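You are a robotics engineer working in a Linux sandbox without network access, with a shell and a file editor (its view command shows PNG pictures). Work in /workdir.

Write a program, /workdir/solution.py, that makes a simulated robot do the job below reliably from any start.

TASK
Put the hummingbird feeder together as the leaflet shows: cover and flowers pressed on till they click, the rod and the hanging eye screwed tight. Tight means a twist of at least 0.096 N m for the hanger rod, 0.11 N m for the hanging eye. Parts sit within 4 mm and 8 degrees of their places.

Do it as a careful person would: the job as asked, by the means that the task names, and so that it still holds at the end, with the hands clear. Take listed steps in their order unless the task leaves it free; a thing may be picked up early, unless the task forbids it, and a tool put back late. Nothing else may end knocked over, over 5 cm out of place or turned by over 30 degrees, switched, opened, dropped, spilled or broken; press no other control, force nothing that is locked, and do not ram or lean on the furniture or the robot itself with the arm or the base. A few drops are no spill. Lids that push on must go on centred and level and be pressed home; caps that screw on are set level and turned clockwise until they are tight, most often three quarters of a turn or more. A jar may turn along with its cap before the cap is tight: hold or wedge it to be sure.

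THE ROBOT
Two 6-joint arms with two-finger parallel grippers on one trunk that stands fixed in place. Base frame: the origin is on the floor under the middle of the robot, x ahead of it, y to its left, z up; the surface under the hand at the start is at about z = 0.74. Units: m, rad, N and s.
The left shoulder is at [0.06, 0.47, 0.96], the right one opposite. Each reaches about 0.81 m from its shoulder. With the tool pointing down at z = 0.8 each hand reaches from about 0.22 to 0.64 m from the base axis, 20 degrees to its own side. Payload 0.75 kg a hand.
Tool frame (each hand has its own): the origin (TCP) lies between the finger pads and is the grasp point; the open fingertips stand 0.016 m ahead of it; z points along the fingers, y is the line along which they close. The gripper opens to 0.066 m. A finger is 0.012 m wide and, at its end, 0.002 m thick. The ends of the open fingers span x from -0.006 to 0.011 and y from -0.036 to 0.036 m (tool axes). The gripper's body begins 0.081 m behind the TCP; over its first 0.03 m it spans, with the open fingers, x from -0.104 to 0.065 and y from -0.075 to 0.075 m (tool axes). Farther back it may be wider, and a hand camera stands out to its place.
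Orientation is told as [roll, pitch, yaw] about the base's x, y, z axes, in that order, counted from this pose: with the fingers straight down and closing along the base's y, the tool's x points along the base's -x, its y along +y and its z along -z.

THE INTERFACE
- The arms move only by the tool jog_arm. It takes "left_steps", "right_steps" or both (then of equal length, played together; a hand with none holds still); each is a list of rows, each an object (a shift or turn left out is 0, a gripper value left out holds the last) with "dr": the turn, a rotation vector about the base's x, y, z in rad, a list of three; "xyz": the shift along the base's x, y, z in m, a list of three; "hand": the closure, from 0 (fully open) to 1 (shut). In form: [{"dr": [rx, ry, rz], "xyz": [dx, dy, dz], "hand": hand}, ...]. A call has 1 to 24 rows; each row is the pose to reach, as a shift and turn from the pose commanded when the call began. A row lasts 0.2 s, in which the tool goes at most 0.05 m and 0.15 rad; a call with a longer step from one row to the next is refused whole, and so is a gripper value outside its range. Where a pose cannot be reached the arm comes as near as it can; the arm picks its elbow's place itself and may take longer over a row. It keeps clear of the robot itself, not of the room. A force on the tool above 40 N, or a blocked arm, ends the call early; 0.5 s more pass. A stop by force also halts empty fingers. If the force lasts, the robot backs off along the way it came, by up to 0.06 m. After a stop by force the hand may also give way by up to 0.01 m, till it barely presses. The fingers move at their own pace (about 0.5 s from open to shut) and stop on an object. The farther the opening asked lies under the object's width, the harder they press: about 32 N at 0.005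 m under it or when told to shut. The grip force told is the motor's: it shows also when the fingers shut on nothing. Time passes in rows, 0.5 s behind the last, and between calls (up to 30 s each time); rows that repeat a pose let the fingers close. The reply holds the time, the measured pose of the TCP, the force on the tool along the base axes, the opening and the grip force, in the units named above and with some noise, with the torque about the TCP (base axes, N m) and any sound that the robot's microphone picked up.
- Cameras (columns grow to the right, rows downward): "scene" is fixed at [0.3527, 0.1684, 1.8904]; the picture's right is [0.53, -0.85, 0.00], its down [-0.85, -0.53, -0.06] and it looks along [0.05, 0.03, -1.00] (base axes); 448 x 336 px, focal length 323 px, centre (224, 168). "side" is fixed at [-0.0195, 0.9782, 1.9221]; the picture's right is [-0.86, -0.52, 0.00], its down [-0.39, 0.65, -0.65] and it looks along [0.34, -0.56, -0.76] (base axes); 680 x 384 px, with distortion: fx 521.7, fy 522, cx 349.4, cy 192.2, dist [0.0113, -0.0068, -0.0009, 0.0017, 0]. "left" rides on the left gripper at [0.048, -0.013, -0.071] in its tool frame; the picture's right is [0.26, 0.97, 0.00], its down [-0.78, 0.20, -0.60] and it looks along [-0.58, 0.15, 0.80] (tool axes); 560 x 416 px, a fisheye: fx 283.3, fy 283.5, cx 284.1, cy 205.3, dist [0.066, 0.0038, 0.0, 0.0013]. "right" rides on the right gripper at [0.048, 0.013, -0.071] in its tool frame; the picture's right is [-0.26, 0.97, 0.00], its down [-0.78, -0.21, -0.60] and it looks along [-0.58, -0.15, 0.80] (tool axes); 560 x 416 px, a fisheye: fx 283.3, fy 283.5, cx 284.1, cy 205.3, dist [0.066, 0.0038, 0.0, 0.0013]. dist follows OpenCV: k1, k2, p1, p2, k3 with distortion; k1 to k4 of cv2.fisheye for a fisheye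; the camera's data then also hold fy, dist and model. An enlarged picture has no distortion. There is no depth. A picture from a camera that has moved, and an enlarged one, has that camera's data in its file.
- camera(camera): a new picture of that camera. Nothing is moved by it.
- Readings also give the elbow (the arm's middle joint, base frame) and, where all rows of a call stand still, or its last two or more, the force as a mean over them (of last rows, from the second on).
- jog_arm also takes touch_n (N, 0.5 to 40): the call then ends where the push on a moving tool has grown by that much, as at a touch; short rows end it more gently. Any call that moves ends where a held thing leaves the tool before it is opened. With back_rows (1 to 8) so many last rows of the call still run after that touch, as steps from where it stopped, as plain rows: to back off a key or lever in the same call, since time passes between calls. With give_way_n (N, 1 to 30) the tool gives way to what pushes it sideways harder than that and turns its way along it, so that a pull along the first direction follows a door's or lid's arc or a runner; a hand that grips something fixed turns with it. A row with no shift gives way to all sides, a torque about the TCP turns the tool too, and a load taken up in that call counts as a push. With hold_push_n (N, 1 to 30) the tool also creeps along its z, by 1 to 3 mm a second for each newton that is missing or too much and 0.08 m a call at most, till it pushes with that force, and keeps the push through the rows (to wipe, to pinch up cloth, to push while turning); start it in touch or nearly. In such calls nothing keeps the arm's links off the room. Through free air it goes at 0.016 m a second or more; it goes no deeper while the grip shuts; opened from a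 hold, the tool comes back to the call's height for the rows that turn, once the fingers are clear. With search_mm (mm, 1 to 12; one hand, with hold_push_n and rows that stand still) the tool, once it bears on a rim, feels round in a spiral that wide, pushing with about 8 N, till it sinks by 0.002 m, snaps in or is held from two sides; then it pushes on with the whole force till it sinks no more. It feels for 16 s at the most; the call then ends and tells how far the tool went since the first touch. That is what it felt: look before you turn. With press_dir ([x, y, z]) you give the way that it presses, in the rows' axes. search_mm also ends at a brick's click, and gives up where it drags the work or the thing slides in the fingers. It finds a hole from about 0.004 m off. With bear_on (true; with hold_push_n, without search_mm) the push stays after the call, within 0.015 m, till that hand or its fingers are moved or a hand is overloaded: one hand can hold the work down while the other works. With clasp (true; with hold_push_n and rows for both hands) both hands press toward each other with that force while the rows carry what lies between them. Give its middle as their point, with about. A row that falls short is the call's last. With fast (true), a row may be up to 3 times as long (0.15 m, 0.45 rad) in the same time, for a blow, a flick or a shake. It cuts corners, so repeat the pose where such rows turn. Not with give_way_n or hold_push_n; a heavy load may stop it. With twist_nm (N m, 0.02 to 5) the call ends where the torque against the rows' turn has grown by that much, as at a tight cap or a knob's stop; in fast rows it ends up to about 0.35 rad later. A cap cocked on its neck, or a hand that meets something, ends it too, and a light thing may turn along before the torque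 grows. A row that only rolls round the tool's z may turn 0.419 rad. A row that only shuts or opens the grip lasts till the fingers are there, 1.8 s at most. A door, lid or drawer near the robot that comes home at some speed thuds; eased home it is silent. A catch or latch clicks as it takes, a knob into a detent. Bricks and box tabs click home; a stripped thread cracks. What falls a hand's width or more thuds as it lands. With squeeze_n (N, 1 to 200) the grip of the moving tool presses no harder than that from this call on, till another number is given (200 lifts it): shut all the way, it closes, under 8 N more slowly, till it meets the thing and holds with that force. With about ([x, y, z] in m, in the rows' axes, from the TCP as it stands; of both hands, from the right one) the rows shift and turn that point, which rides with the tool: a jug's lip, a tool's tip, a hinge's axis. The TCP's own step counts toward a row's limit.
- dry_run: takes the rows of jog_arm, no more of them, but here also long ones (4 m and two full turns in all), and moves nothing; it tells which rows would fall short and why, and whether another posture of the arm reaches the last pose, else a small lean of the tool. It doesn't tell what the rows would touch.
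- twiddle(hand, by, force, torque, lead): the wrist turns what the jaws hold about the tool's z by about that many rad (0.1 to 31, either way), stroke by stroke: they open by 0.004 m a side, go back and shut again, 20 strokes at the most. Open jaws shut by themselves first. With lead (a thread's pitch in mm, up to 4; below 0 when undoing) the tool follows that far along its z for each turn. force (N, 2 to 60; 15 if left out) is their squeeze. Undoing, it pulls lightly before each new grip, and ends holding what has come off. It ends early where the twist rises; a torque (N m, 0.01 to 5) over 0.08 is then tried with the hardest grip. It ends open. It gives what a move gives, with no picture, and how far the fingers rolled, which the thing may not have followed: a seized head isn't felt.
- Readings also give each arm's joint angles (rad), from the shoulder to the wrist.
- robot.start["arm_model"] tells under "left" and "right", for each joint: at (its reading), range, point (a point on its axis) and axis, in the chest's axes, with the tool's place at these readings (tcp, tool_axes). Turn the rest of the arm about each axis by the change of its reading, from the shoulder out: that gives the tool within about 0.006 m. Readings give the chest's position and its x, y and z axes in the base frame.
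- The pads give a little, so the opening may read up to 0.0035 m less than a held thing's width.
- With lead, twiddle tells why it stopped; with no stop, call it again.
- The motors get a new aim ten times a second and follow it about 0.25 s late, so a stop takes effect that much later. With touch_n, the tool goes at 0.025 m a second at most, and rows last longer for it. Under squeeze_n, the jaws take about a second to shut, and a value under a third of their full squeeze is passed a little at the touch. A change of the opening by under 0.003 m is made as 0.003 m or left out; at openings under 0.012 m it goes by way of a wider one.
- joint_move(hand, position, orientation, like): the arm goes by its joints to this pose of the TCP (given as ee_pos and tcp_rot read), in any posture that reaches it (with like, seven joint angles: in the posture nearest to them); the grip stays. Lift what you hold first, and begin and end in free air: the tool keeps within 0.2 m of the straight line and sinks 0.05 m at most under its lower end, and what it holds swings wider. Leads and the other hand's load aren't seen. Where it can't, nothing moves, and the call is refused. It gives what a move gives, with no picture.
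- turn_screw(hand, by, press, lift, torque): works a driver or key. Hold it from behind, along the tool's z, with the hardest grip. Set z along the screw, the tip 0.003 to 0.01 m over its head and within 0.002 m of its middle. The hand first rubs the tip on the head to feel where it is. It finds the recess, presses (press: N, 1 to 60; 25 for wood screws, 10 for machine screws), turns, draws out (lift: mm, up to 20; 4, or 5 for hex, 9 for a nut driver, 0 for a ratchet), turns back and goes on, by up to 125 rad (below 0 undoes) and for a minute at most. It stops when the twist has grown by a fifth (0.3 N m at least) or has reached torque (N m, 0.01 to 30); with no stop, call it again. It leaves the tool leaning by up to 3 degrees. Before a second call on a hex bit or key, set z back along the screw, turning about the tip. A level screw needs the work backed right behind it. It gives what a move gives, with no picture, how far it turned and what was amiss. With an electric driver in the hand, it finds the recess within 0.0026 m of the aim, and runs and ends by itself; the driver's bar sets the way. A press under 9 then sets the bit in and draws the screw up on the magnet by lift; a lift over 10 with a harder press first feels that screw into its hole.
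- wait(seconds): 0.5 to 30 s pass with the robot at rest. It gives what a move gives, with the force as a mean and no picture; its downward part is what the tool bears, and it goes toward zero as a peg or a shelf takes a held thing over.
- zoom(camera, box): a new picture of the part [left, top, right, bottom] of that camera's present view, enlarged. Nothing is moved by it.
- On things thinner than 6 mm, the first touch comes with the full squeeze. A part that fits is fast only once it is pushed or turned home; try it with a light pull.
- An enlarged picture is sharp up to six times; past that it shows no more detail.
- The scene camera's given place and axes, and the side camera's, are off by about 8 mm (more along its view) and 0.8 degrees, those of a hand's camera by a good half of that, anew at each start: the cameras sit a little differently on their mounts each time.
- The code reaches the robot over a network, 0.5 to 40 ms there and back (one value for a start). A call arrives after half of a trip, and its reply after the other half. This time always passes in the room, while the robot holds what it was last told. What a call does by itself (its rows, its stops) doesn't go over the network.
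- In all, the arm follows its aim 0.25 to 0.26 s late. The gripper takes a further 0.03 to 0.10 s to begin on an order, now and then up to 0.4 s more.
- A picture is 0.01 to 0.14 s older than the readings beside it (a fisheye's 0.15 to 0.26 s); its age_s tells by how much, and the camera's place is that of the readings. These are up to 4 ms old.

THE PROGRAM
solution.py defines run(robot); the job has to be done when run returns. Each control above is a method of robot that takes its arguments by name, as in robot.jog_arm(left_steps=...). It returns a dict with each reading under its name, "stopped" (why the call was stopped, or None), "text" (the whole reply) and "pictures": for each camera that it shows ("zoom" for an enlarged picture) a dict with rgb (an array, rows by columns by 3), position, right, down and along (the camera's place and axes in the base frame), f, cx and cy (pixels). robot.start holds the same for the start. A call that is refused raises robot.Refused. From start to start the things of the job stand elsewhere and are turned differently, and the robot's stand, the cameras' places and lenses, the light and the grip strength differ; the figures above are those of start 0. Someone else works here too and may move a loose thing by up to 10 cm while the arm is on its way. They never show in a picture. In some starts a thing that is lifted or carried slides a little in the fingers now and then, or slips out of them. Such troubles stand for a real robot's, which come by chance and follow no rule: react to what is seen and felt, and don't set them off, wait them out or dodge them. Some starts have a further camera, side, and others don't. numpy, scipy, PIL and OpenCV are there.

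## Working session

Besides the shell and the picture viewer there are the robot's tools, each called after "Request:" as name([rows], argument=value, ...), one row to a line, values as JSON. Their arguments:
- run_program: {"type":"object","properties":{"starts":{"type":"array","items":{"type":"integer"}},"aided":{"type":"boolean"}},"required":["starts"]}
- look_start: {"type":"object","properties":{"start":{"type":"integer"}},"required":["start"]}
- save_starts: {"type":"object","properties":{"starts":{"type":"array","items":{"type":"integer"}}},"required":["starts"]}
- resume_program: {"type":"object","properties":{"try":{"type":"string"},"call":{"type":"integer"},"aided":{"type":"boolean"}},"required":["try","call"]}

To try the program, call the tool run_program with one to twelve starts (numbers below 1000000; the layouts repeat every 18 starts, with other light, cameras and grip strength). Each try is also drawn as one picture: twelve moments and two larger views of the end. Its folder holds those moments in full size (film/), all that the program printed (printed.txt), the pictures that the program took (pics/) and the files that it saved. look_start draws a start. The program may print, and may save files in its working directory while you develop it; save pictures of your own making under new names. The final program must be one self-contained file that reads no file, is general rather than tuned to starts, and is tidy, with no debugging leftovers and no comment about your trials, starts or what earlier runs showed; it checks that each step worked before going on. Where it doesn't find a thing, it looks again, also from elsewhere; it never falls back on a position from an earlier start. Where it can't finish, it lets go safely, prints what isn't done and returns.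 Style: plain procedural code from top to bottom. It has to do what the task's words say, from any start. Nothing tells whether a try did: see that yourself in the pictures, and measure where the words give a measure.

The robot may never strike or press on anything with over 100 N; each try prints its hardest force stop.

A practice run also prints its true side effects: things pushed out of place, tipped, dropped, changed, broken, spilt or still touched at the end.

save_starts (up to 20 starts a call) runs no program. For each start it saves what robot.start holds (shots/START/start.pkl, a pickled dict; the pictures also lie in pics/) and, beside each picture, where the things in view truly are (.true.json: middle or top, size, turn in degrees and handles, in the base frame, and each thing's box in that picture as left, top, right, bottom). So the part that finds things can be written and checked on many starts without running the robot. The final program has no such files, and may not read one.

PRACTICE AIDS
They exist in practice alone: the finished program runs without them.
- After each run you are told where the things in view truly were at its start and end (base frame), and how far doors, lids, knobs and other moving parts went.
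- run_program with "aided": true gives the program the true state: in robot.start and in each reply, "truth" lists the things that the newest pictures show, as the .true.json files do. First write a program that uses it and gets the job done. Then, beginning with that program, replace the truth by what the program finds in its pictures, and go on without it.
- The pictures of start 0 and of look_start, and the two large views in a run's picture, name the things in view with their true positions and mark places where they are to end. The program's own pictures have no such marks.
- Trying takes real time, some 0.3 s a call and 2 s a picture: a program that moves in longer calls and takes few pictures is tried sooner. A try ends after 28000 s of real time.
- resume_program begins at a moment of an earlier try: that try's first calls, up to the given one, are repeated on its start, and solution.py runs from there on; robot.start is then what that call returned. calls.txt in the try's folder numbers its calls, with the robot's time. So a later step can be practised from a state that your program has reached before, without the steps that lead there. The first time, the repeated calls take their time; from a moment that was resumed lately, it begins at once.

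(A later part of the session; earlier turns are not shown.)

```bash
cd /workdir && cat src/40_find.py src/50_calib.py
```

```text
# ---------------------------------------------------------------- finding the parts from above

AREA_LOW, AREA_HIGH = np.array([0.22, -0.45]), np.array([0.82, 0.76])
COUNTS = dict(ring=1, cover=1, bowl=1, moat=1, rod=1, flower=5, eye=1)
BANDS = dict(ring=(89, 93, 97, 103), cover=(0, 62, 70, 76), bowl=(0, 58, 68, 76), moat=(0, 22, 30, 35),
             flower=(0, 12, 18, 22), eye=(0, 8, 20, 24))
TRAY_HALF = np.array([0.165, 0.14])
RIM = 0.011
MAP_LEVEL = TRAY + 0.011


def scene_views():
    square = 0.17 * corners((-1, -1, 0), (1, 1, 0))
    return [close_view('scene', square + (x, y, TRAY)) for x in (0.39, 0.65) for y in (-0.3, 0.0, 0.3, 0.6)]


def map_point(cell, height):
    return np.array([*(AREA_LOW + np.asarray(cell) * MM), height])


def map_cells(points):
    return np.round((np.asarray(points)[..., :2] - AREA_LOW) / MM).astype(int)


def grown(mask, cells):
    return cv2.distanceTransform((~mask).astype(np.uint8), cv2.DIST_L2, 5) <= cells


def depth_within(mask):
    return cv2.distanceTransform(np.pad(mask, 1).astype(np.uint8), cv2.DIST_L2, 5)[1:-1, 1:-1] * MM


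def footprint(points):
    mask = np.zeros(map_cells(AREA_HIGH), np.uint8)
    return cv2.fillConvexPoly(mask, cv2.convexHull(map_cells(points)[:, ::-1].astype(np.int32)), 1) > 0


def tray_distance(tray, points):
    """How far points lie outside a tray's edge; below 0 within it."""
    return (np.abs(apply(inverse(tray), points)[..., :2]) - TRAY_HALF).max(axis=-1)


def find_trays(image):
    white = cv2.resize(colour_share(image, 'white'), None, fx=0.5, fy=0.5, interpolation=cv2.INTER_AREA)
    grid = np.moveaxis(np.mgrid[-125:126, -125:126, :1], 0, -1)[:, :, 0] * 2 * MM
    yaws, scores = np.radians(np.arange(-20, 21, 2)), []
    for yaw in yaws:
        off = tray_distance(frame(turn(UP * yaw)), grid)
        inner, outer = (off < 0) & (off > -0.015), (off > 0) & (off < 0.015)
        scores.append(cv2.filter2D(white, -1, inner / inner.sum() - outer / outer.sum(), borderType=cv2.BORDER_CONSTANT))
    scores, trays = np.array(scores), []
    while len(trays) < 2 and scores.max() > 0.4:
        k, row, column = np.unravel_index(scores.argmax(), scores.shape)
        trays.append(frame(turn(UP * yaws[k]), map_point((2 * row + 0.5, 2 * column + 0.5), TABLE)))
        scores[:, max(0, row - 130):row + 130, max(0, column - 130):column + 130] = 0
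    return trays


def support(point):
    """The height of the table or tray under a point."""
    return TRAY if any(tray_distance(tray, point) < -0.003 for tray in world.trays) else TABLE


def map_table(views):
    """Note each cell's flat room and distance from the table's edge, and points on trays' rims and foreign things."""
    image = top_view(views, AREA_LOW, AREA_HIGH, TRAY + 0.004)
    world.trays = find_trays(image)
    grid = np.moveaxis(np.mgrid[:image.shape[0], :image.shape[1], :1], 0, -1)[:, :, 0] * MM + (*AREA_LOW, TABLE)
    off = np.min([tray_distance(tray, grid) for tray in world.trays] + [np.ones(image.shape[:2])], axis=0)
    wood = (image[..., 0] > 0.7) & (image[..., 2] < 0.86 * image[..., 0]) & (image[..., 1] > 0.7 * image[..., 0])
    labels = cv2.connectedComponents((~grown(~wood, 3)).astype(np.uint8))[1]
    table = footprint(grid[(labels == np.bincount(labels[labels > 0]).argmax()) | (off < 0)][::7])
    known = wood | (off < 0.012)
    for part in world.parts:
        known |= grown(footprint(apply(part.pose, KINDS[part.kind].cloud)), 16)
    depth = depth_within(table & ~known)
    foreign, rim = depth > 0.012, (off < 0.002) & (off > -0.009)
    world.bare = table & ~grown(foreign, 12)
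    world.room, world.inland = depth_within(world.bare & ~rim), depth_within(table)
    world.fixed = np.vstack([(grid + RIM * UP)[::3, ::3][rim[::3, ::3]],
                             (grid + 2.5 * depth[..., None] * UP)[::6, ::6][foreign[::6, ::6]]])


def round_spots(share, kind, count):
    """The cells of the map that look most like a round part of this kind."""
    first, last, out_first, out_last = BANDS[kind]
    radius = np.hypot(*np.mgrid[-out_last:out_last + 1, -out_last:out_last + 1])
    inner, outer = (radius >= first) & (radius <= last), (radius >= out_first) & (radius <= out_last)
    score = cv2.filter2D(share, -1, inner / inner.sum() - outer / outer.sum())
    spots = []
    while len(spots) < count and score.max() > 0.35:
        spots.append(np.unravel_index(score.argmax(), score.shape))
        cv2.circle(score, (int(spots[-1][1]), int(spots[-1][0])), last + 8, 0, -1)
    return spots


def lying_pose(kind, middle, angle):
    """A part on its side, its top toward angle."""
    R = turn(UP * angle) @ turn([0, np.pi / 2, 0])
    return frame(R, middle - R[:, 2] * KINDS[kind].height / 2)


def rod_guesses(share):
    brass = cv2.blur(share, (3, 3)) > 0.3
    labels = cv2.connectedComponents(grown(brass, 11).astype(np.uint8))[1] * brass
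    guesses = []
    for label in np.flatnonzero(np.bincount(labels.ravel()) > 400)[1:]:
        cells = np.argwhere(labels == label)
        way = np.linalg.eigh(np.cov(cells.T))[1][:, 1]
        along = (cells - cells.mean(axis=0)) @ way
        if 100 < np.ptp(along) < 180:
            middle = map_point(cells.mean(axis=0) + way * (along.max() + along.min()) / 2, TRAY + 0.009)
            guesses.append([lying_pose('rod', middle, np.arctan2(way[1], way[0]) + flip) for flip in (0, np.pi)])
    return guesses


def upright_guesses(share, kind, lift):
    period = dict(ring=0.4, cover=0.4, flower=0.4, eye=1.0).get(kind)
    yaws = np.arange(6) * period * np.pi / 6 if period else [0.0]
    return [[frame(turn(UP * yaw), map_point(spot, support(map_point(spot, 0)) + lift)) for yaw in yaws]
            for spot in round_spots(share, kind, COUNTS[kind] + 2)]


def best_view(views, point):
    return max(views, key=lambda view: np.minimum(project(view, point), view['rgb'].shape[1::-1] - project(view, point)).min())


def resting_spread(pose, height=0.0006):
    """How a part that stands or lies on a level top may differ from a guess, about its own axes."""
    level = np.abs(pose[2, :3]) > 0.7
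    return np.r_[np.where(level, 0.3, 0.003), np.where(level, height, 0.01)]


def new_part(kind, pose, astray=False):
    return SimpleNamespace(kind=kind, pose=pose, astray=astray, seated=False, hole=None, to_go=0.0, tight=False)


def map_without(views, known):
    """The top view from one camera's pictures, with the known parts blacked out."""
    camera, image = views[0]['pose'][:3, 3], top_view(views, AREA_LOW, AREA_HIGH, MAP_LEVEL)
    for part in known:
        rays = apply(part.pose, KINDS[part.kind].cloud) - camera
        image[grown(footprint(camera + rays * (MAP_LEVEL - camera[2]) / rays[:, 2:]), 4)] = 0
    return image


def detect(views, wanted, known=(), lift=0.0):
    """Find so many parts of each kind in the scene camera's pictures, beside the known ones."""
    image = map_without(views, known)
    shares = {colour: colour_share(image, colour) for colour in CONTRAST}
    found = []
    for kind in [kind for kind in COUNTS if wanted.get(kind)]:
        share = shares[KINDS[kind].colour]
        fits = []
        for guesses in rod_guesses(share) if kind == 'rod' else upright_guesses(share, kind, lift):
            view = best_view(views, guesses[0][:3, 3])
            fits.append(max((fit([view], kind, pose, resting_spread(pose), (8, 5, 3, 2, 2)) for pose in guesses),
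                            key=lambda result: result[1]))
        note('detect', kind, [round(score, 2) for _, score in fits])
        for pose, score in sorted(fits, key=lambda result: -result[1])[:wanted[kind]]:
            if score > 0.15:
                found.append(new_part(kind, pose))
                share[footprint(apply(pose, KINDS[kind].cloud))] = 0
    return found


def the(kind):
    for part in world.parts:
        if part.kind == kind:
            return part
    raise Trouble(f'the {kind} is not to be seen')


def seated(kind=None):
    return [part for part in world.parts if part.seated and kind in (None, part.kind)]


def loose(kind):
    return [part for part in world.parts if not part.seated and part.kind == kind]

# ---------------------------------------------------------------- learning the arms' and cameras' errors

ARM_SPREAD = np.repeat([0.04, 0.015, 0.01, 0.008, 0.005], [6, 3, 3, 3, 3])
SHOT_SPREAD = np.repeat([0.002, 0.0004], 3)
SCENE_SPREAD = np.repeat([0.015, 0.012], 3)


def looking_pose(side, target, axes, distance):
    """The tool's pose at which its camera has target in the clear part of its picture."""
    camera = target - axes @ unit(np.array([-0.28, 0.0, 1.0])) * distance
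    return frame(axes, camera - axes @ world.arms[side].mount[:3, 3])


def survey_poses(side, count):
    """Poses that look at the parts and differ so much that the arm's errors can be told apart."""
    places = lambda *kinds: [part.pose[:3, 3] for part in world.parts if part.kind in kinds]
    cover, flowers = middle(the('cover')), np.mean(places('flower', 'eye'), axis=0)
    targets = [(cover + flowers) / 2, flowers, cover] + places('ring' if side == 'left' else 'moat')
    cloud, random, choices = obstacles(), np.random.default_rng(0), []
    for _ in range(4000):
        yaw, lean, roll = random.uniform((-np.pi, -0.6, -0.5), (np.pi, 0.8, 0.5))
        T = looking_pose(side, targets[random.integers(len(targets))], tool_axes(yaw, lean) @ turn([roll, 0, 0]),
                         random.uniform(0.19, 0.27))
        q = joints_for(side, T)
        if (len(choices) < 150 and within_limits(q + 0.1) and within_limits(q - 0.2) and abs(q[3]) < 1.3
                and clearance(T, OPEN, cloud) > 0.06):
            camera = inverse(true_camera(side, q))
            effect = twist_jacobian(lambda errors: camera @ true_camera(side, q, errors), np.zeros(18))
            choices.append((T, q, effect * ARM_SPREAD / SHOT_SPREAD[:, None]))
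    known, chosen = np.eye(18), []
    for _ in range(count):
        best = max(range(len(choices)), key=lambda k: np.linalg.slogdet(known + choices[k][2].T @ choices[k][2])[1])
        known += choices[best][2].T @ choices[best][2]
        chosen.append(choices.pop(best)[:2])
    poses, here = [], joints(side)
    while chosen:
        T, here = chosen.pop(int(np.argmin([np.abs(q - here).sum() for _, q in chosen])))
        poses.append(T)
    return poses


def rough_aim(view):
    """The turn of a hand's camera that lays the known parts best over their colours in its picture."""
    turns = np.radians(np.mgrid[-9:9.1:1.5, -9:9.1:1.5, -4:4.1:4].reshape(3, -1).T)
    matrices, score = Rotation.from_rotvec(turns).as_matrix(), -0.5 * np.linalg.norm(turns, axis=1)
    for colour in ('red', 'gold'):
        share = cv2.GaussianBlur(colour_share(balanced(view), colour), (0, 0), 3)
        for part in [part for part in world.parts if KINDS[part.kind].colour == colour]:
            cloud = KINDS[part.kind].cloud
            points = apply(inverse(view['pose']) @ part.pose, cloud[::len(cloud) // 30])
            score = score + np.sqrt(KINDS[part.kind].radius / 0.014) * sample(share, pixels(view, points @ matrices)).mean(axis=1)
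    return np.r_[turns[score.argmax()], 0, 0, 0]


def adjust(views, parts, reaches):
    """Fit the errors of the arms and the scene camera, and the parts' places, to all pictures at once."""
    spreads = dict(left=ARM_SPREAD, right=ARM_SPREAD, scene=SCENE_SPREAD)
    values = dict(left=world.arms['left'].errors, right=world.arms['right'].errors, scene=world.scene_errors)
    origins = [part.pose for part in parts]
    for k, part in enumerate(parts):
        spreads[k], values[k] = resting_spread(part.pose) * (1, 1, 1, 2, 2, 1), np.zeros(6)
        if part.kind == 'flower':
            spreads[k][:2] = 0.05
    for k, view in enumerate(views):
        spreads['shot', k], values['shot', k] = SHOT_SPREAD, view['aim']
    ends = np.cumsum([len(value) for value in values.values()])
    slots = {key: np.arange(end - len(values[key]), end) for key, end in zip(values, ends)}
    x = np.concatenate(list(values.values()))
    for reach in reaches:
        prior = np.concatenate([spreads[key] * (1e-3 if isinstance(key, tuple) and views[key[1]]['camera'] == 'scene' else
                                                max(1, reach - 3) if isinstance(key, tuple) else 1) for key in values]) ** -2
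        H, b = np.diag(prior), -prior * x
        effects = [twist_jacobian(lambda y: origin @ twist(y), x[slots[k]]) for k, origin in enumerate(origins)]
        for n, view in enumerate(views):
            own = np.r_[slots[view['camera']], slots['shot', n]]

            def camera_at(y):
                return camera_pose(view, y[:-6]) @ twist(y[-6:])
            camera, moved = camera_at(x[own]), twist_jacobian(camera_at, x[own])
            view['support'] = 0
            for k, part in enumerate(parts):
                m = match(view, part.kind, origins[k] @ twist(x[slots[k]]), reach, camera)
                if len(m.off) < max(10, m.absent):
                    continue
                weight = weights(m.off * (0.5 if reach > 3 else 1), reach) * 0.5
                J, columns = m.effect @ np.c_[-moved, effects[k]], np.r_[own, slots[k]]
                H[np.ix_(columns, columns)] += J.T * weight @ J
                b[columns] += J.T * weight @ m.off
                view['support'] += np.sum(np.abs(m.off) < 0.7)
        x = x + np.linalg.solve(H, b)
    world.scene_errors = x[slots['scene']]
    for side in SIDES:
        world.arms[side].errors = x[slots[side]]
    for k, part in enumerate(parts):
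        part.pose = origins[k] @ twist(x[slots[k]])
    for k, view in enumerate(views):
        view['aim'], view['pose'] = x[slots['shot', k]], camera_pose(view)


def look_over_table():
    """Park the arms and find the feeder and the loose parts with the scene camera."""
    for side in SIDES:
        withdraw(side)
    views = scene_views()
    if 'scene' not in world.white:
        world.white['scene'] = white_of(np.vstack([view['rgb'] for view in views]))
        world.trays = find_trays(top_view(views, AREA_LOW, AREA_HIGH, TRAY + 0.004))
    if seated():
        mark = (seated('ring') or seated('bowl'))[0]
        found = detect(views, {mark.kind: 1}, lift=mark.pose[2, 3] - support(middle(mark)))
        if not found:
            raise Trouble('the feeder is not to be seen')
        shift = (found[0].pose - mark.pose)[:3, 3] * (1, 1, 0)
        note('feeder shift', 1000 * shift)
        for part in seated() if np.linalg.norm(shift) > 0.005 else []:
            part.pose, world.feeder_moved = shifted(part.pose, shift), True
    found = detect(views, {kind: COUNTS[kind] - len(seated(kind)) for kind in COUNTS}, seated())
    world.parts = seated() + [part for part in found if all(gap(middle(part), doubt) > 0.015 for doubt in world.doubts)]
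    world.doubts = []
    note('TABLE', [(part.kind, (1000 * middle(part)[:2]).round().astype(int).tolist()) for part in world.parts if not part.seated], views=views)
    return views


def learn_errors():
    """Look at the parts from many poses and work out where the hands and cameras truly are."""
    views = look_over_table()
    for _ in range(3):
        map_table(views)
        marks = [part for part in world.parts if part.kind != 'bowl']
        for view in views:
            view['aim'] = np.zeros(6)
        for side in SIDES:
            shots = []
            for T in survey_poses(side, 12):
                travel(side, T, margin=0.04)
                shots.append(wide_view(side))
            withdraw(side)
            world.white[side] = white_of(np.vstack([view['rgb'] for view in shots]))
            for batch in (shots[:2], shots[2:5], shots[5:]):
                for view in batch:
                    view['pose'] = camera_pose(view)
                    view['aim'] = rough_aim(view)
                views += batch
                adjust(views, marks, (12, 9, 6, 4, 3))
        adjust(views, marks, (3, 2, 2, 2))
        world.trays = find_trays(top_view(views[:8], AREA_LOW, AREA_HIGH, TRAY + 0.004))
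        note('survey', np.array([v['support'] for v in views[8:]]), np.degrees(np.std([v['aim'][:3] for v in views[8:]],0)))
        views = look_over_table()
        if all(any(part.kind == mark.kind and gap(middle(part), middle(mark)) < 0.005 for part in world.parts)
               for mark in marks):
            break
    map_table(views)
```

```bash
cd /workdir && cat src/60_plan.py src/63_look.py
```

```text
# ---------------------------------------------------------------- planning grips

STEEP = (-50, -45, -40, -30, -20, -10, 0, 10, 20, 30, 40, 45, 50, 55)
ASLANT = (-50, -45, -40, 40, 45, 50, 55)
# For each way that a part may rest: the height of the grip on it, how far the fingertips' lowest corner reaches past
# that, the width there (all in mm), and the tool's leans from the part's axis (degrees).
HOLDS = {('bowl', 'upright'): (26, 9, 17.4, STEEP[3:10]),
         ('ring', 'upright'): (7.3, 4.5, 4.5, (0,)),
         ('cover', 'upright'): (21, 7, 32, STEEP),
         ('flower', 'upright'): (20, 6.5, 26.3, STEEP),
         ('flower', 'lying'): (20, 6.5, 26.3, ASLANT),
         ('flower', 'inverted'): (11, 6.5, 21.7, [180 - lean for lean in ASLANT]),
         ('rod', 'lying'): (46, 4.3, 18, (-90, -80, -70, -60, -55, -50, -45)),
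         ('moat', 'upright'): (13, 8, 50, STEEP),
         ('moat', 'lying'): (13, 8, 50, ASLANT),
         ('moat', 'inverted'): (8, 8, 50, [180 - lean for lean in ASLANT]),
         ('eye', 'upright'): (11, 6, 17.6, STEEP),
         ('eye', 'lying'): (27.3, 4, 29.6, ASLANT)}
GRIP_YAWS = dict(eye=(90, 270), flower=range(18, 360, 36), ring=range(54, 360, 72))
GAPE = 0.014
HOVER = 0.045


def attitude(pose):
    return 'upright' if pose[2, 2] > 0.7 else 'inverted' if pose[2, 2] < -0.7 else 'lying'


def grip_leans(part):
    return np.radians(HOLDS.get((part.kind, attitude(part.pose)), [()])[-1])


def grip_at(part, yaw, lean, depth):
    """The tool's pose in the part's axes, and the part's width there; a depth under 1 is a shallower grip."""
    height, past, width = np.array(HOLDS[part.kind, attitude(part.pose)][:3]) * (1, depth, 1) * MM
    R = tool_axes(yaw, lean)
    slender = part.kind in ('rod', 'eye') and attitude(part.pose) == 'lying'
    down = (np.sign(lean) * heading(yaw) if slender else np.sign(R[2, 2]) * UP) @ R
    aside = np.tanh(10 * down[0]) * max(0, 0.0065 - past / (abs(down[0]) + down[2]))
    ahead = (past - (TIP_HALF - abs(aside)) * abs(down[0])) / down[2]
    point = height * UP + (0.092 * heading(yaw - np.pi / 2) if part.kind == 'ring' else 0)
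    centred = part.kind == 'eye' and not slender
    return SimpleNamespace(pose=frame(R, point + R @ (0 if centred else -TIP[0] - aside, 0, ahead - TIP[2])), width=width,
                           cost=2 * (1 - depth))


def pinch_at(part, yaw, lean):
    """A grip across the middle of a part however it lies, best along or across its axis."""
    R = part.pose[:3, :3].T @ tool_axes(yaw, lean)
    shape = KINDS[part.kind]
    across = shape.cloud @ R[:, 1]
    point = shape.height / 2 * UP
    point = point + R[:, 1] * ((across.max() + across.min()) / 2 - point @ R[:, 1])
    return SimpleNamespace(pose=frame(R, point + R @ (-TIP[0], 0, 0.004 - TIP[2])), width=np.ptp(across),
                           cost=abs(np.sin(2 * np.arccos(R[2, 1]))))


def grips(part, lean):
    """The grips with this lean from the part's axis; with no lean, pinches from above."""
    if lean is None:
        pinches = [pinch_at(part, yaw, lean) for yaw in np.radians(np.arange(0, 360, 10)) for lean in (-0.3, 0, 0.3, 0.6)]
        return [pinch for pinch in pinches if pinch.width + GAPE < OPEN]
    if attitude(part.pose) == 'lying':
        yaws = np.arctan2(part.pose[2, 1], part.pose[2, 0]) + np.radians(np.r_[-20:21:5, 160:201:5])
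    else:
        yaws = np.radians(GRIP_YAWS.get(part.kind, range(0, 360, 15)))
    return [grip_at(part, yaw, lean, depth) for yaw in yaws for depth in (1, 0.6)]


def posture_cost(side, T, wrist):
    """How awkward it is for the arm to come down to the pose T; inf where it cannot."""
    cost, lean = 0.0, angle_between(T[:3, 2], -UP)
    for height in (0, HOVER):
        q = joints_for(side, shifted(T, height * UP))
        if lean > 1.1 or not within_limits(q):
            return np.inf
        cost = max(cost, 0.3 * abs(q[3]) + 1.5 * max(0, 0.9 - q[2]) + 1.5 * max(0, 0.7 - q[4]))
    cost += sum(gap(T[:3, 3], failed[:3, 3]) < 0.02 and turn_between(T, failed) < 0.5 for failed in world.failed)
    return cost + 0.06 * abs(q[5] - wrist) + 0.7 * lean ** 2 + 0.15 * lean


def crowding_cost(T, width, cloud):
    """How narrowly the hand clears the cloud as it comes down to T and closes to width; inf where it does not."""
    room = min(clearance(shifted(T, height * UP), min(width + gape, OPEN), cloud)
               for height, gape in ((0, 0), (0, GAPE), (0.015, GAPE), (0.03, GAPE)))
    return 40 * max(0, 0.01 - room) if room > 0.0015 else np.inf


def view_cost(kind, T):
    """A flower is lined up best with the hand's camera over the middle of the cover."""
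    return 0.12 * (1 - unit(T[:2, 0]) @ unit((feeder_base().pose - T)[:2, 3])) if kind == 'flower' else 0.0


def cheapest(side, choices, cloud, wrist=0.0):
    """The cost and the name of the best of the choices, each a name, the tool's pose, a width and an own cost."""
    costs = [posture_cost(side, T, wrist) + own for _, T, _, own in choices]
    best = np.inf, None
    for k in np.argsort(costs):
        if costs[k] < best[0]:
            name, T, width, _ = choices[k]
            best = min(best, (costs[k] + crowding_cost(T, width, cloud), name), key=lambda choice: choice[0])
    return best


def best_pick(side, part, lean, cloud):
    return cheapest(side, [(grip, part.pose @ grip.pose, grip.width, grip.cost) for grip in grips(part, lean)], cloud)


def best_drop(side, kind, grip, seat, cloud, wrist):
    """The cost, and the part's pose, for setting it on a seat, turned there as suits the arm."""
    if attitude(seat) == 'lying' and kind != 'eye':
        spin = np.arctan2(seat[2, 1], seat[2, 0]) - np.arctan2(-grip.pose[1, 2], -grip.pose[0, 2])
        seat = seat @ frame(turn(UP * spin))
    centre = frame(None, apply(seat, (0, 0, KINDS[kind].height / 2)))
    poses = [centre @ frame(turn(UP * yaw)) @ inverse(centre) @ seat for yaw in np.radians(np.arange(0, 360, 12))]
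    return cheapest(side, [(pose, pose @ grip.pose, grip.width - 0.002, view_cost(kind, pose @ grip.pose)) for pose in poses],
                    cloud, wrist)


def picks_of(part, leans):
    """The best grip of each hand with each lean, the cheapest first."""
    cloud = obstacles(part)
    return sorted(((*best_pick(side, part, lean, cloud), side, lean) for side in SIDES for lean in leans),
                  key=lambda pick: pick[0])


def plan_move(part, picks, seats, care=1):
    """The cheapest way to take the part to one of the seats, with so much care for the posture there."""
    cloud, best = obstacles(part), SimpleNamespace(cost=np.inf)
    for (cost, grip, side, lean), (key, seat) in product(picks, seats.items()):
        if cost < best.cost:
            more, place = best_drop(side, part.kind, grip, seat, cloud, joints_for(side, part.pose @ grip.pose)[5])
            if cost + care * more < best.cost:
                best = SimpleNamespace(cost=cost + care * more, side=side, lean=lean, key=key, place=place)
    return best


def plan_home(part, seats):
    """The plan for taking a part straight to the feeder; the eye has to be held from right above to be turned."""
    return plan_move(part, picks_of(part, [lean for lean in grip_leans(part) if lean == 0 or part.kind != 'eye']), seats, 2)


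# ---------------------------------------------------------------- choosing places

def free_spots(part, room, inland, apart):
    """Level places with so much room, so far from the table's edge, and so far apart from the other parts."""
    spots = AREA_LOW + np.argwhere(((world.room > room) & (world.inland > inland))[::10, ::10]) * 10 * MM
    for other in world.parts:
        if other is not part:
            axis = apply(other.pose, np.linspace(0, KINDS[other.kind].height, 8)[:, None] * UP)
            distance = np.linalg.norm(spots[:, None] - axis[:, :2], axis=2).min(axis=1)
            spots = spots[distance > KINDS[other.kind].radius + apart]
    return spots


def shoulder_gap(side, spots):
    return np.linalg.norm(spots[..., :2] - world.arms[side].shoulder[:2], axis=-1)


def nearer_side(point):
    return min(SIDES, key=lambda side: shoulder_gap(side, point))


def resting_at(kind, spot, R):
    """The pose, with the axes R, in which a part rests with its middle over the spot."""
    shape = KINDS[kind]
    height = support(np.r_[spot, 0]) - (shape.cloud @ R[2]).min()
    return frame(R, (*(spot - R[:2, 2] * shape.height / 2), height))


def righted(part):
    """The axes that a tipped part is given next: an inverted one is first laid on its side."""
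    tilt = 90 if part.kind == 'rod' else 0 if attitude(part.pose) != 'inverted' else 80 if part.kind == 'flower' else 90
    return turn([0, np.radians(tilt), 0])


def site_cost(spots):
    """The left arm has to stand upright over the feeder; the right one should reach it as well as may be."""
    return shoulder_gap('right', spots) + 10 * np.maximum(0, np.abs(shoulder_gap('left', spots) - 0.45) - 0.06)


def handy_spots(part, sides, count):
    """So many free places for a part, within easy reach of these arms; no two are close together."""
    radius = KINDS[part.kind].height / 2 if part.kind == 'rod' else KINDS[part.kind].radius
    spots = free_spots(part, radius + 0.008, radius + 0.035, radius + 0.03)
    chosen = []
    for spot in spots[np.argsort(np.max([np.abs(shoulder_gap(side, spots) - 0.42) for side in sides], axis=0))]:
        if len(chosen) < count and all(gap(spot, other) > 0.025 for other in chosen):
            chosen.append(spot)
    return chosen


def plan_relay(part, seats, limit):
    """The plan for first putting a part down elsewhere, righted if it can be, if the whole way then costs under limit.

    A place from which no hand can bring it home counts as the better, the nearer it is to the left arm."""
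    start, best, compared = part.pose, None, 0
    spots = handy_spots(part, SIDES, 12) + handy_spots(part, ['left'], 3) + handy_spots(part, ['right'], 2 * part.astray)
    ways = [(righted(part), grip_leans(part))] + [(start[:3, :3], [None])] * part.astray
    for axes, leans in ways:
        picks = [] if best else picks_of(part, leans)
        for spot in spots:
            plan = plan_move(part, picks, {0: resting_at(part.kind, spot, axes)})
            if plan.cost + 0.6 < limit and compared < 5:
                part.pose = plan.place
                onward = plan_home(part, seats).cost
                part.pose, compared = start, compared + (onward < np.inf)
                cost = plan.cost + min(onward, 10 + 10 * shoulder_gap('left', spot))
                if cost < limit:
                    best, limit = plan, cost
    return best


# ---------------------------------------------------------------- looking at parts from near by

def box_of(part, margin):
    cloud = KINDS[part.kind].cloud
    return apply(part.pose, corners(cloud.min(axis=0) - margin, cloud.max(axis=0) + margin))


def reaches(view, part, off):
    """Ever shorter search lengths for a part that may lie so far off."""
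    reach = off * view['f'] / np.linalg.norm(middle(part) - view['pose'][:3, 3])
    return [r for r in (40, 28, 20, 14, 10, 7, 5) if r < reach] + [5, 3, 3, 2, 2]


def locate(view, part, spread, off, pivot, turns=(), drops=()):
    """Fit a part that may lie so far off; take it to lie lower or turned about the pivot only if that fits plainly better."""
    def fitted(start, freedom):
        return max((fit([view], part.kind, start, freedom * np.array(spread), reaches(view, part, far), pivot)
                    for far in (0.4 * off, off)), key=lambda result: result[1])
    best = first = fitted(part.pose, 1)
    for spin, drop in product([(0, 0, 0), *turns], [0, *drops]):
        if best[1] < 0.65:
            other = fitted(shifted(pivot @ frame(turn(spin)) @ inverse(pivot) @ part.pose, -drop * UP), 2.5)
            best = other if other[1] > max(best[1], first[1] + 0.15) else best
    note('locate', part.kind, round(first[1], 2), round(best[1], 2), 1000 * (best[0] - part.pose)[:3, 3], np.degrees(turn_vector(best[0][:3, :3] @ part.pose[:3, :3].T)), view=view, parts=[(part.kind, best[0])])
    return best


def moat_reversed(views, pose):
    """The moat's outline is alike from both ends: whether its dark hollow is not at the end where pose has it."""
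    doubt = 0.0
    for view, (height, way) in product(views, ((MOAT_RIM, 1), (0, -1))):
        rings = np.array([around(radius, height, np.arange(36) * np.pi / 18) for radius in np.arange(12, 24.1, 0.5)])
        red = sample(balanced(view), project(view, apply(pose, rings * MM)))[..., 0] + 0.01
        facing = way * pose[:3, 2] @ unit(view['pose'][:3, 3] - pose[:3, 3]) > 0.4
        doubt += way * facing * (np.median(red[:-5].min(axis=0) / red[-5:].max(axis=0)) - 0.63)
    return doubt > 0


def look_at(side, part):
    """See exactly where a loose part rests."""
    tilt, height = (0.1, 0.001) if part.astray else (0.003, 2e-5)
    turns = [(0, 0, -0.4), (0, 0, 0.4)] * (part.kind == 'flower' and not part.astray)
    view = close_view(side, box_of(part, 0.008))
    pose, score = locate(view, part, (tilt, tilt, 0.3, 0.01, 0.01, height), 0.005, frame(None, middle(part)), turns)
    if score < (0.15 if part.astray else 0.2) or part.kind == 'moat' and moat_reversed([view], pose):
        world.doubts.append(middle(part))
        raise Trouble(f'the {part.kind} is not as it was')
    part.pose = pose


def look_in_hand(side, part):
    """See how the part sits in the fingers."""
    part.pose = tool(side) @ inverse(part.grip.pose)
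    if part.kind == 'ring':
        view, spread = wide_view(side), (0.05, 0.05, 0.1, 0.002, 0.0005, 0.002)
        turns = [(0, 0, -0.1), (0, 0, 0.1), (0.1, 0, 0), (-0.1, 0, 0), (0.2, 0, 0), (-0.2, 0, 0)]
    else:
        view, spread = close_view(side, box_of(part, 0.012)), (0.015, 0.025, 0.05, 0.001, 0.0004, 0.001)
        turns = [(0, angle, 0) for angle in (-0.25, 0.25, -0.5, 0.5)]
    hand = true_tool(side, view['joints'])
    pose, score = locate(view, part, spread, 0.005, hand @ frame(None, 0.7 * TIP), turns, (0.005, 0.01))
    if score < 0.12:
        raise Trouble(f'the {part.kind} is not to be seen in the fingers')
    part.pose, part.grip.pose = pose, inverse(pose) @ hand


def feeder_base():
    """The part of the feeder that tells best where it stands."""
    return (seated('cover') or seated('bowl'))[0]


def look_at_feeder(side, off, least=0.02):
    """Find the feeder, which may stand so far off; gives its base's pose as this hand's camera now sees it."""
    base, tilt = feeder_base(), min(0.01, 2.5 * off)
    turns = [(0, 0, spin) for spin in (-0.25, 0.25, -0.5, 0.5)] * (base.kind == 'cover' and off > 0.006)
    seen, score = locate(close_view(side, box_of(base, 0.005 + off)), base,
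                         (tilt, tilt, 0.05, 2 * off, 2 * off, 0.15 * tilt), off, base.pose, turns)
    if score < least:
        raise Trouble('the feeder is not where it was')
    return seen if score > 0.18 else base.pose


def feeder_is_at(seen):
    """Shift and turn the feeder on the table to where its base has been seen."""
    before = feeder_base().pose
    spin = turn_vector(seen[:3, :3] @ before[:3, :3].T) * UP * bool(seated('cover'))
    move = frame(turn(spin), (*seen[:2, 3], before[2, 3])) @ frame(None, -before[:3, 3])
    for part in seated():
        part.pose = move @ part.pose


def viewpoints(side, point, distance, count):
    """Poses that look at a point: the first from right above, the others from as different sides as may be."""
    cloud, choices, chosen = obstacles(), [], []
    for yaw in np.radians(np.arange(0, 360, 20)):
        for lean in (-0.27, -0.7, 0.25):
            T = looking_pose(side, point, tool_axes(yaw, lean), distance)
            q = joints_for(side, T)
            if within_limits(q + 0.03) and within_limits(q - 0.06) and abs(q[3]) < 1.3 and clearance(T, OPEN, cloud) > 0.025:
                choices.append((T, unit(point - apply(T, world.arms[side].mount[:3, 3])), 0.03 * abs(q[5]) + 0.05 * abs(q[3])))
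    if len(choices) < count:
        raise Trouble(f'the {side} hand cannot look there')
    while len(chosen) < count:
        merits = [min([angle_between(ray, other[1]) for other in chosen] or [-angle_between(ray, -UP)]) - cost
                  for _, ray, cost in choices]
        chosen.append(choices.pop(int(np.argmax(merits))))
    return [T for T, _, _ in chosen]


def visit(side, poses):
    """Go through the poses with the open hand, and give a picture from each."""
    withdraw(SIDES[side == 'left'])
    set_opening(side, OPEN)
    for T in poses:
        travel(side, T, margin=0.02)
        yield wide_view(side)


def look_down_on_feeder():
    withdraw('right')
    set_opening('left', OPEN)
    travel('left', viewpoints('left', middle(feeder_base()), 0.19, 1)[0])
    feeder_is_at(look_at_feeder('left', 0.007, 0.25))


def look_round(kind, point):
    """Three pictures from different sides of where such a part may be."""
    side = nearer_side(point)
    return list(visit(side, viewpoints(side, point, 0.17 + 0.7 * KINDS[kind].radius + 0.2 * KINDS[kind].height, 3)))


# ---------------------------------------------------------------- finding a part that has dropped or tipped over

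# the tilts at which a stray part may rest, in how many directions at most; the turn that leaves it alike, in how many steps
STRAYS = dict(bowl=((0, 10), 30, 360, 1), ring=((0, 12), 30, 72, 6), cover=((0, 12), 30, 72, 4),
              rod=((75, 90, 105), 24, 360, 1), moat=((0, 35, 65, 90, 115, 145, 180), 12, 360, 1),
              flower=((0, 40, 78, 110, 145, 180), 10, 72, 2), eye=((0, 40, 70, 95, 130, 180), 10, 180, 3))


def stray_axes(kind, tilts=None):
    usual, most, period, steps = STRAYS[kind]
    axes = []
    for tilt in np.radians(tilts or usual):
        for way in np.linspace(0, 2 * np.pi, max(1, round(most * np.sin(tilt))), endpoint=False):
            axes += [turn(heading(way) * tilt) @ turn(UP * (way + np.radians(period * k / steps))) for k in range(steps)]
    return axes


def best_pose(views, kind, centres, axes):
    """The pose that fits the pictures best, starting from each of the axes at the likeliest of the centres."""
    shape = KINDS[kind]
    points = shape.cloud[::max(1, len(shape.cloud) // 150)] - shape.height / 2 * UP
    shares = [cv2.GaussianBlur(colour_share(balanced(view), shape.colour), (0, 0), 2) for view in views]
    fits = []
    for R in axes:
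        hits = np.sum([np.sqrt(sample(share, project(view, centres[:, None] + points @ R.T)).mean(axis=1))
                       for share, view in zip(shares, views)], axis=0)
        centre = centres[hits.argmax()]
        fits.append(fit(views, kind, frame(R, centre - R[:, 2] * shape.height / 2), (0.3,) * 3 + (0.01,) * 3,
                        (14, 10, 7, 7, 5, 3, 3, 2, 2), frame(None, centre)))
    fits.sort(key=lambda result: -result[1])
    note('best_pose', kind, [round(f[1], 2) for f in fits[:6]], 1000 * apply(fits[0][0], (0, 0, shape.height / 2)), round(np.degrees(np.arccos(fits[0][0][2, 2]))))
    for view in views: note('  seen', view=view, parts=[(kind, fits[0][0])])
    pose, score = fits[0]
    if kind == 'moat' and moat_reversed(views, pose):
        pose = pose @ frame(turn([np.pi, 0, 0]), MOAT_RIM * MM * UP)
    return pose, score


def stray_spots(views, kind):
    """Where the pictures show a patch of the part's colour and size that no known part accounts for."""
    shape = KINDS[kind]
    known = [part for part in world.parts if KINDS[part.kind].colour == shape.colour and part.kind != 'ring']
    patches = (colour_share(map_without(views, known), shape.colour) > 0.5) & world.bare
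    if kind in ('cover', 'moat'):
        patches = grown(~grown(~patches, 5), 5)
    labels = cv2.connectedComponents(grown(patches, 11 if kind == 'rod' else 4).astype(np.uint8))[1] * patches
    spots = []
    for label in np.flatnonzero(np.bincount(labels.ravel()) > 100)[1:]:
        cell, radius = cv2.minEnclosingCircle(np.argwhere(labels == label).astype(np.float32))
        spots.append((abs(np.log(radius * MM / max(shape.radius, shape.height / 2))), map_point(cell, MAP_LEVEL)))
    return [spot for misfit, spot in sorted(spots, key=lambda choice: choice[0])[:3] if misfit < 0.8]


def overviews():
    """Pictures of the table: first from the scene camera, then from the hands."""
    yield scene_views()
    for side, y in (('left', 0.15), ('right', -0.15), ('left', 0.45)):
        yield list(visit(side, viewpoints(side, np.array([0.48, y, TABLE]), 0.33, 1)))


def search_for(kind):
    """Find a part that does not stand on the table as it should, however it lies."""
    for views in overviews():
        for spot in stray_spots(views, kind):
            ray = views[0]['pose'][:3, 3] - spot
            centres = spot + np.arange(-0.008, 0.06, 0.004)[:, None] * ray / ray[2]
            with suppress(Trouble):
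                pose, score = best_pose(look_round(kind, centres[5]), kind, centres, stray_axes(kind))
                if score > 0.25:
                    world.parts.append(new_part(kind, pose, astray=True))
                    return
    print(f'A {kind} is not to be found')
```

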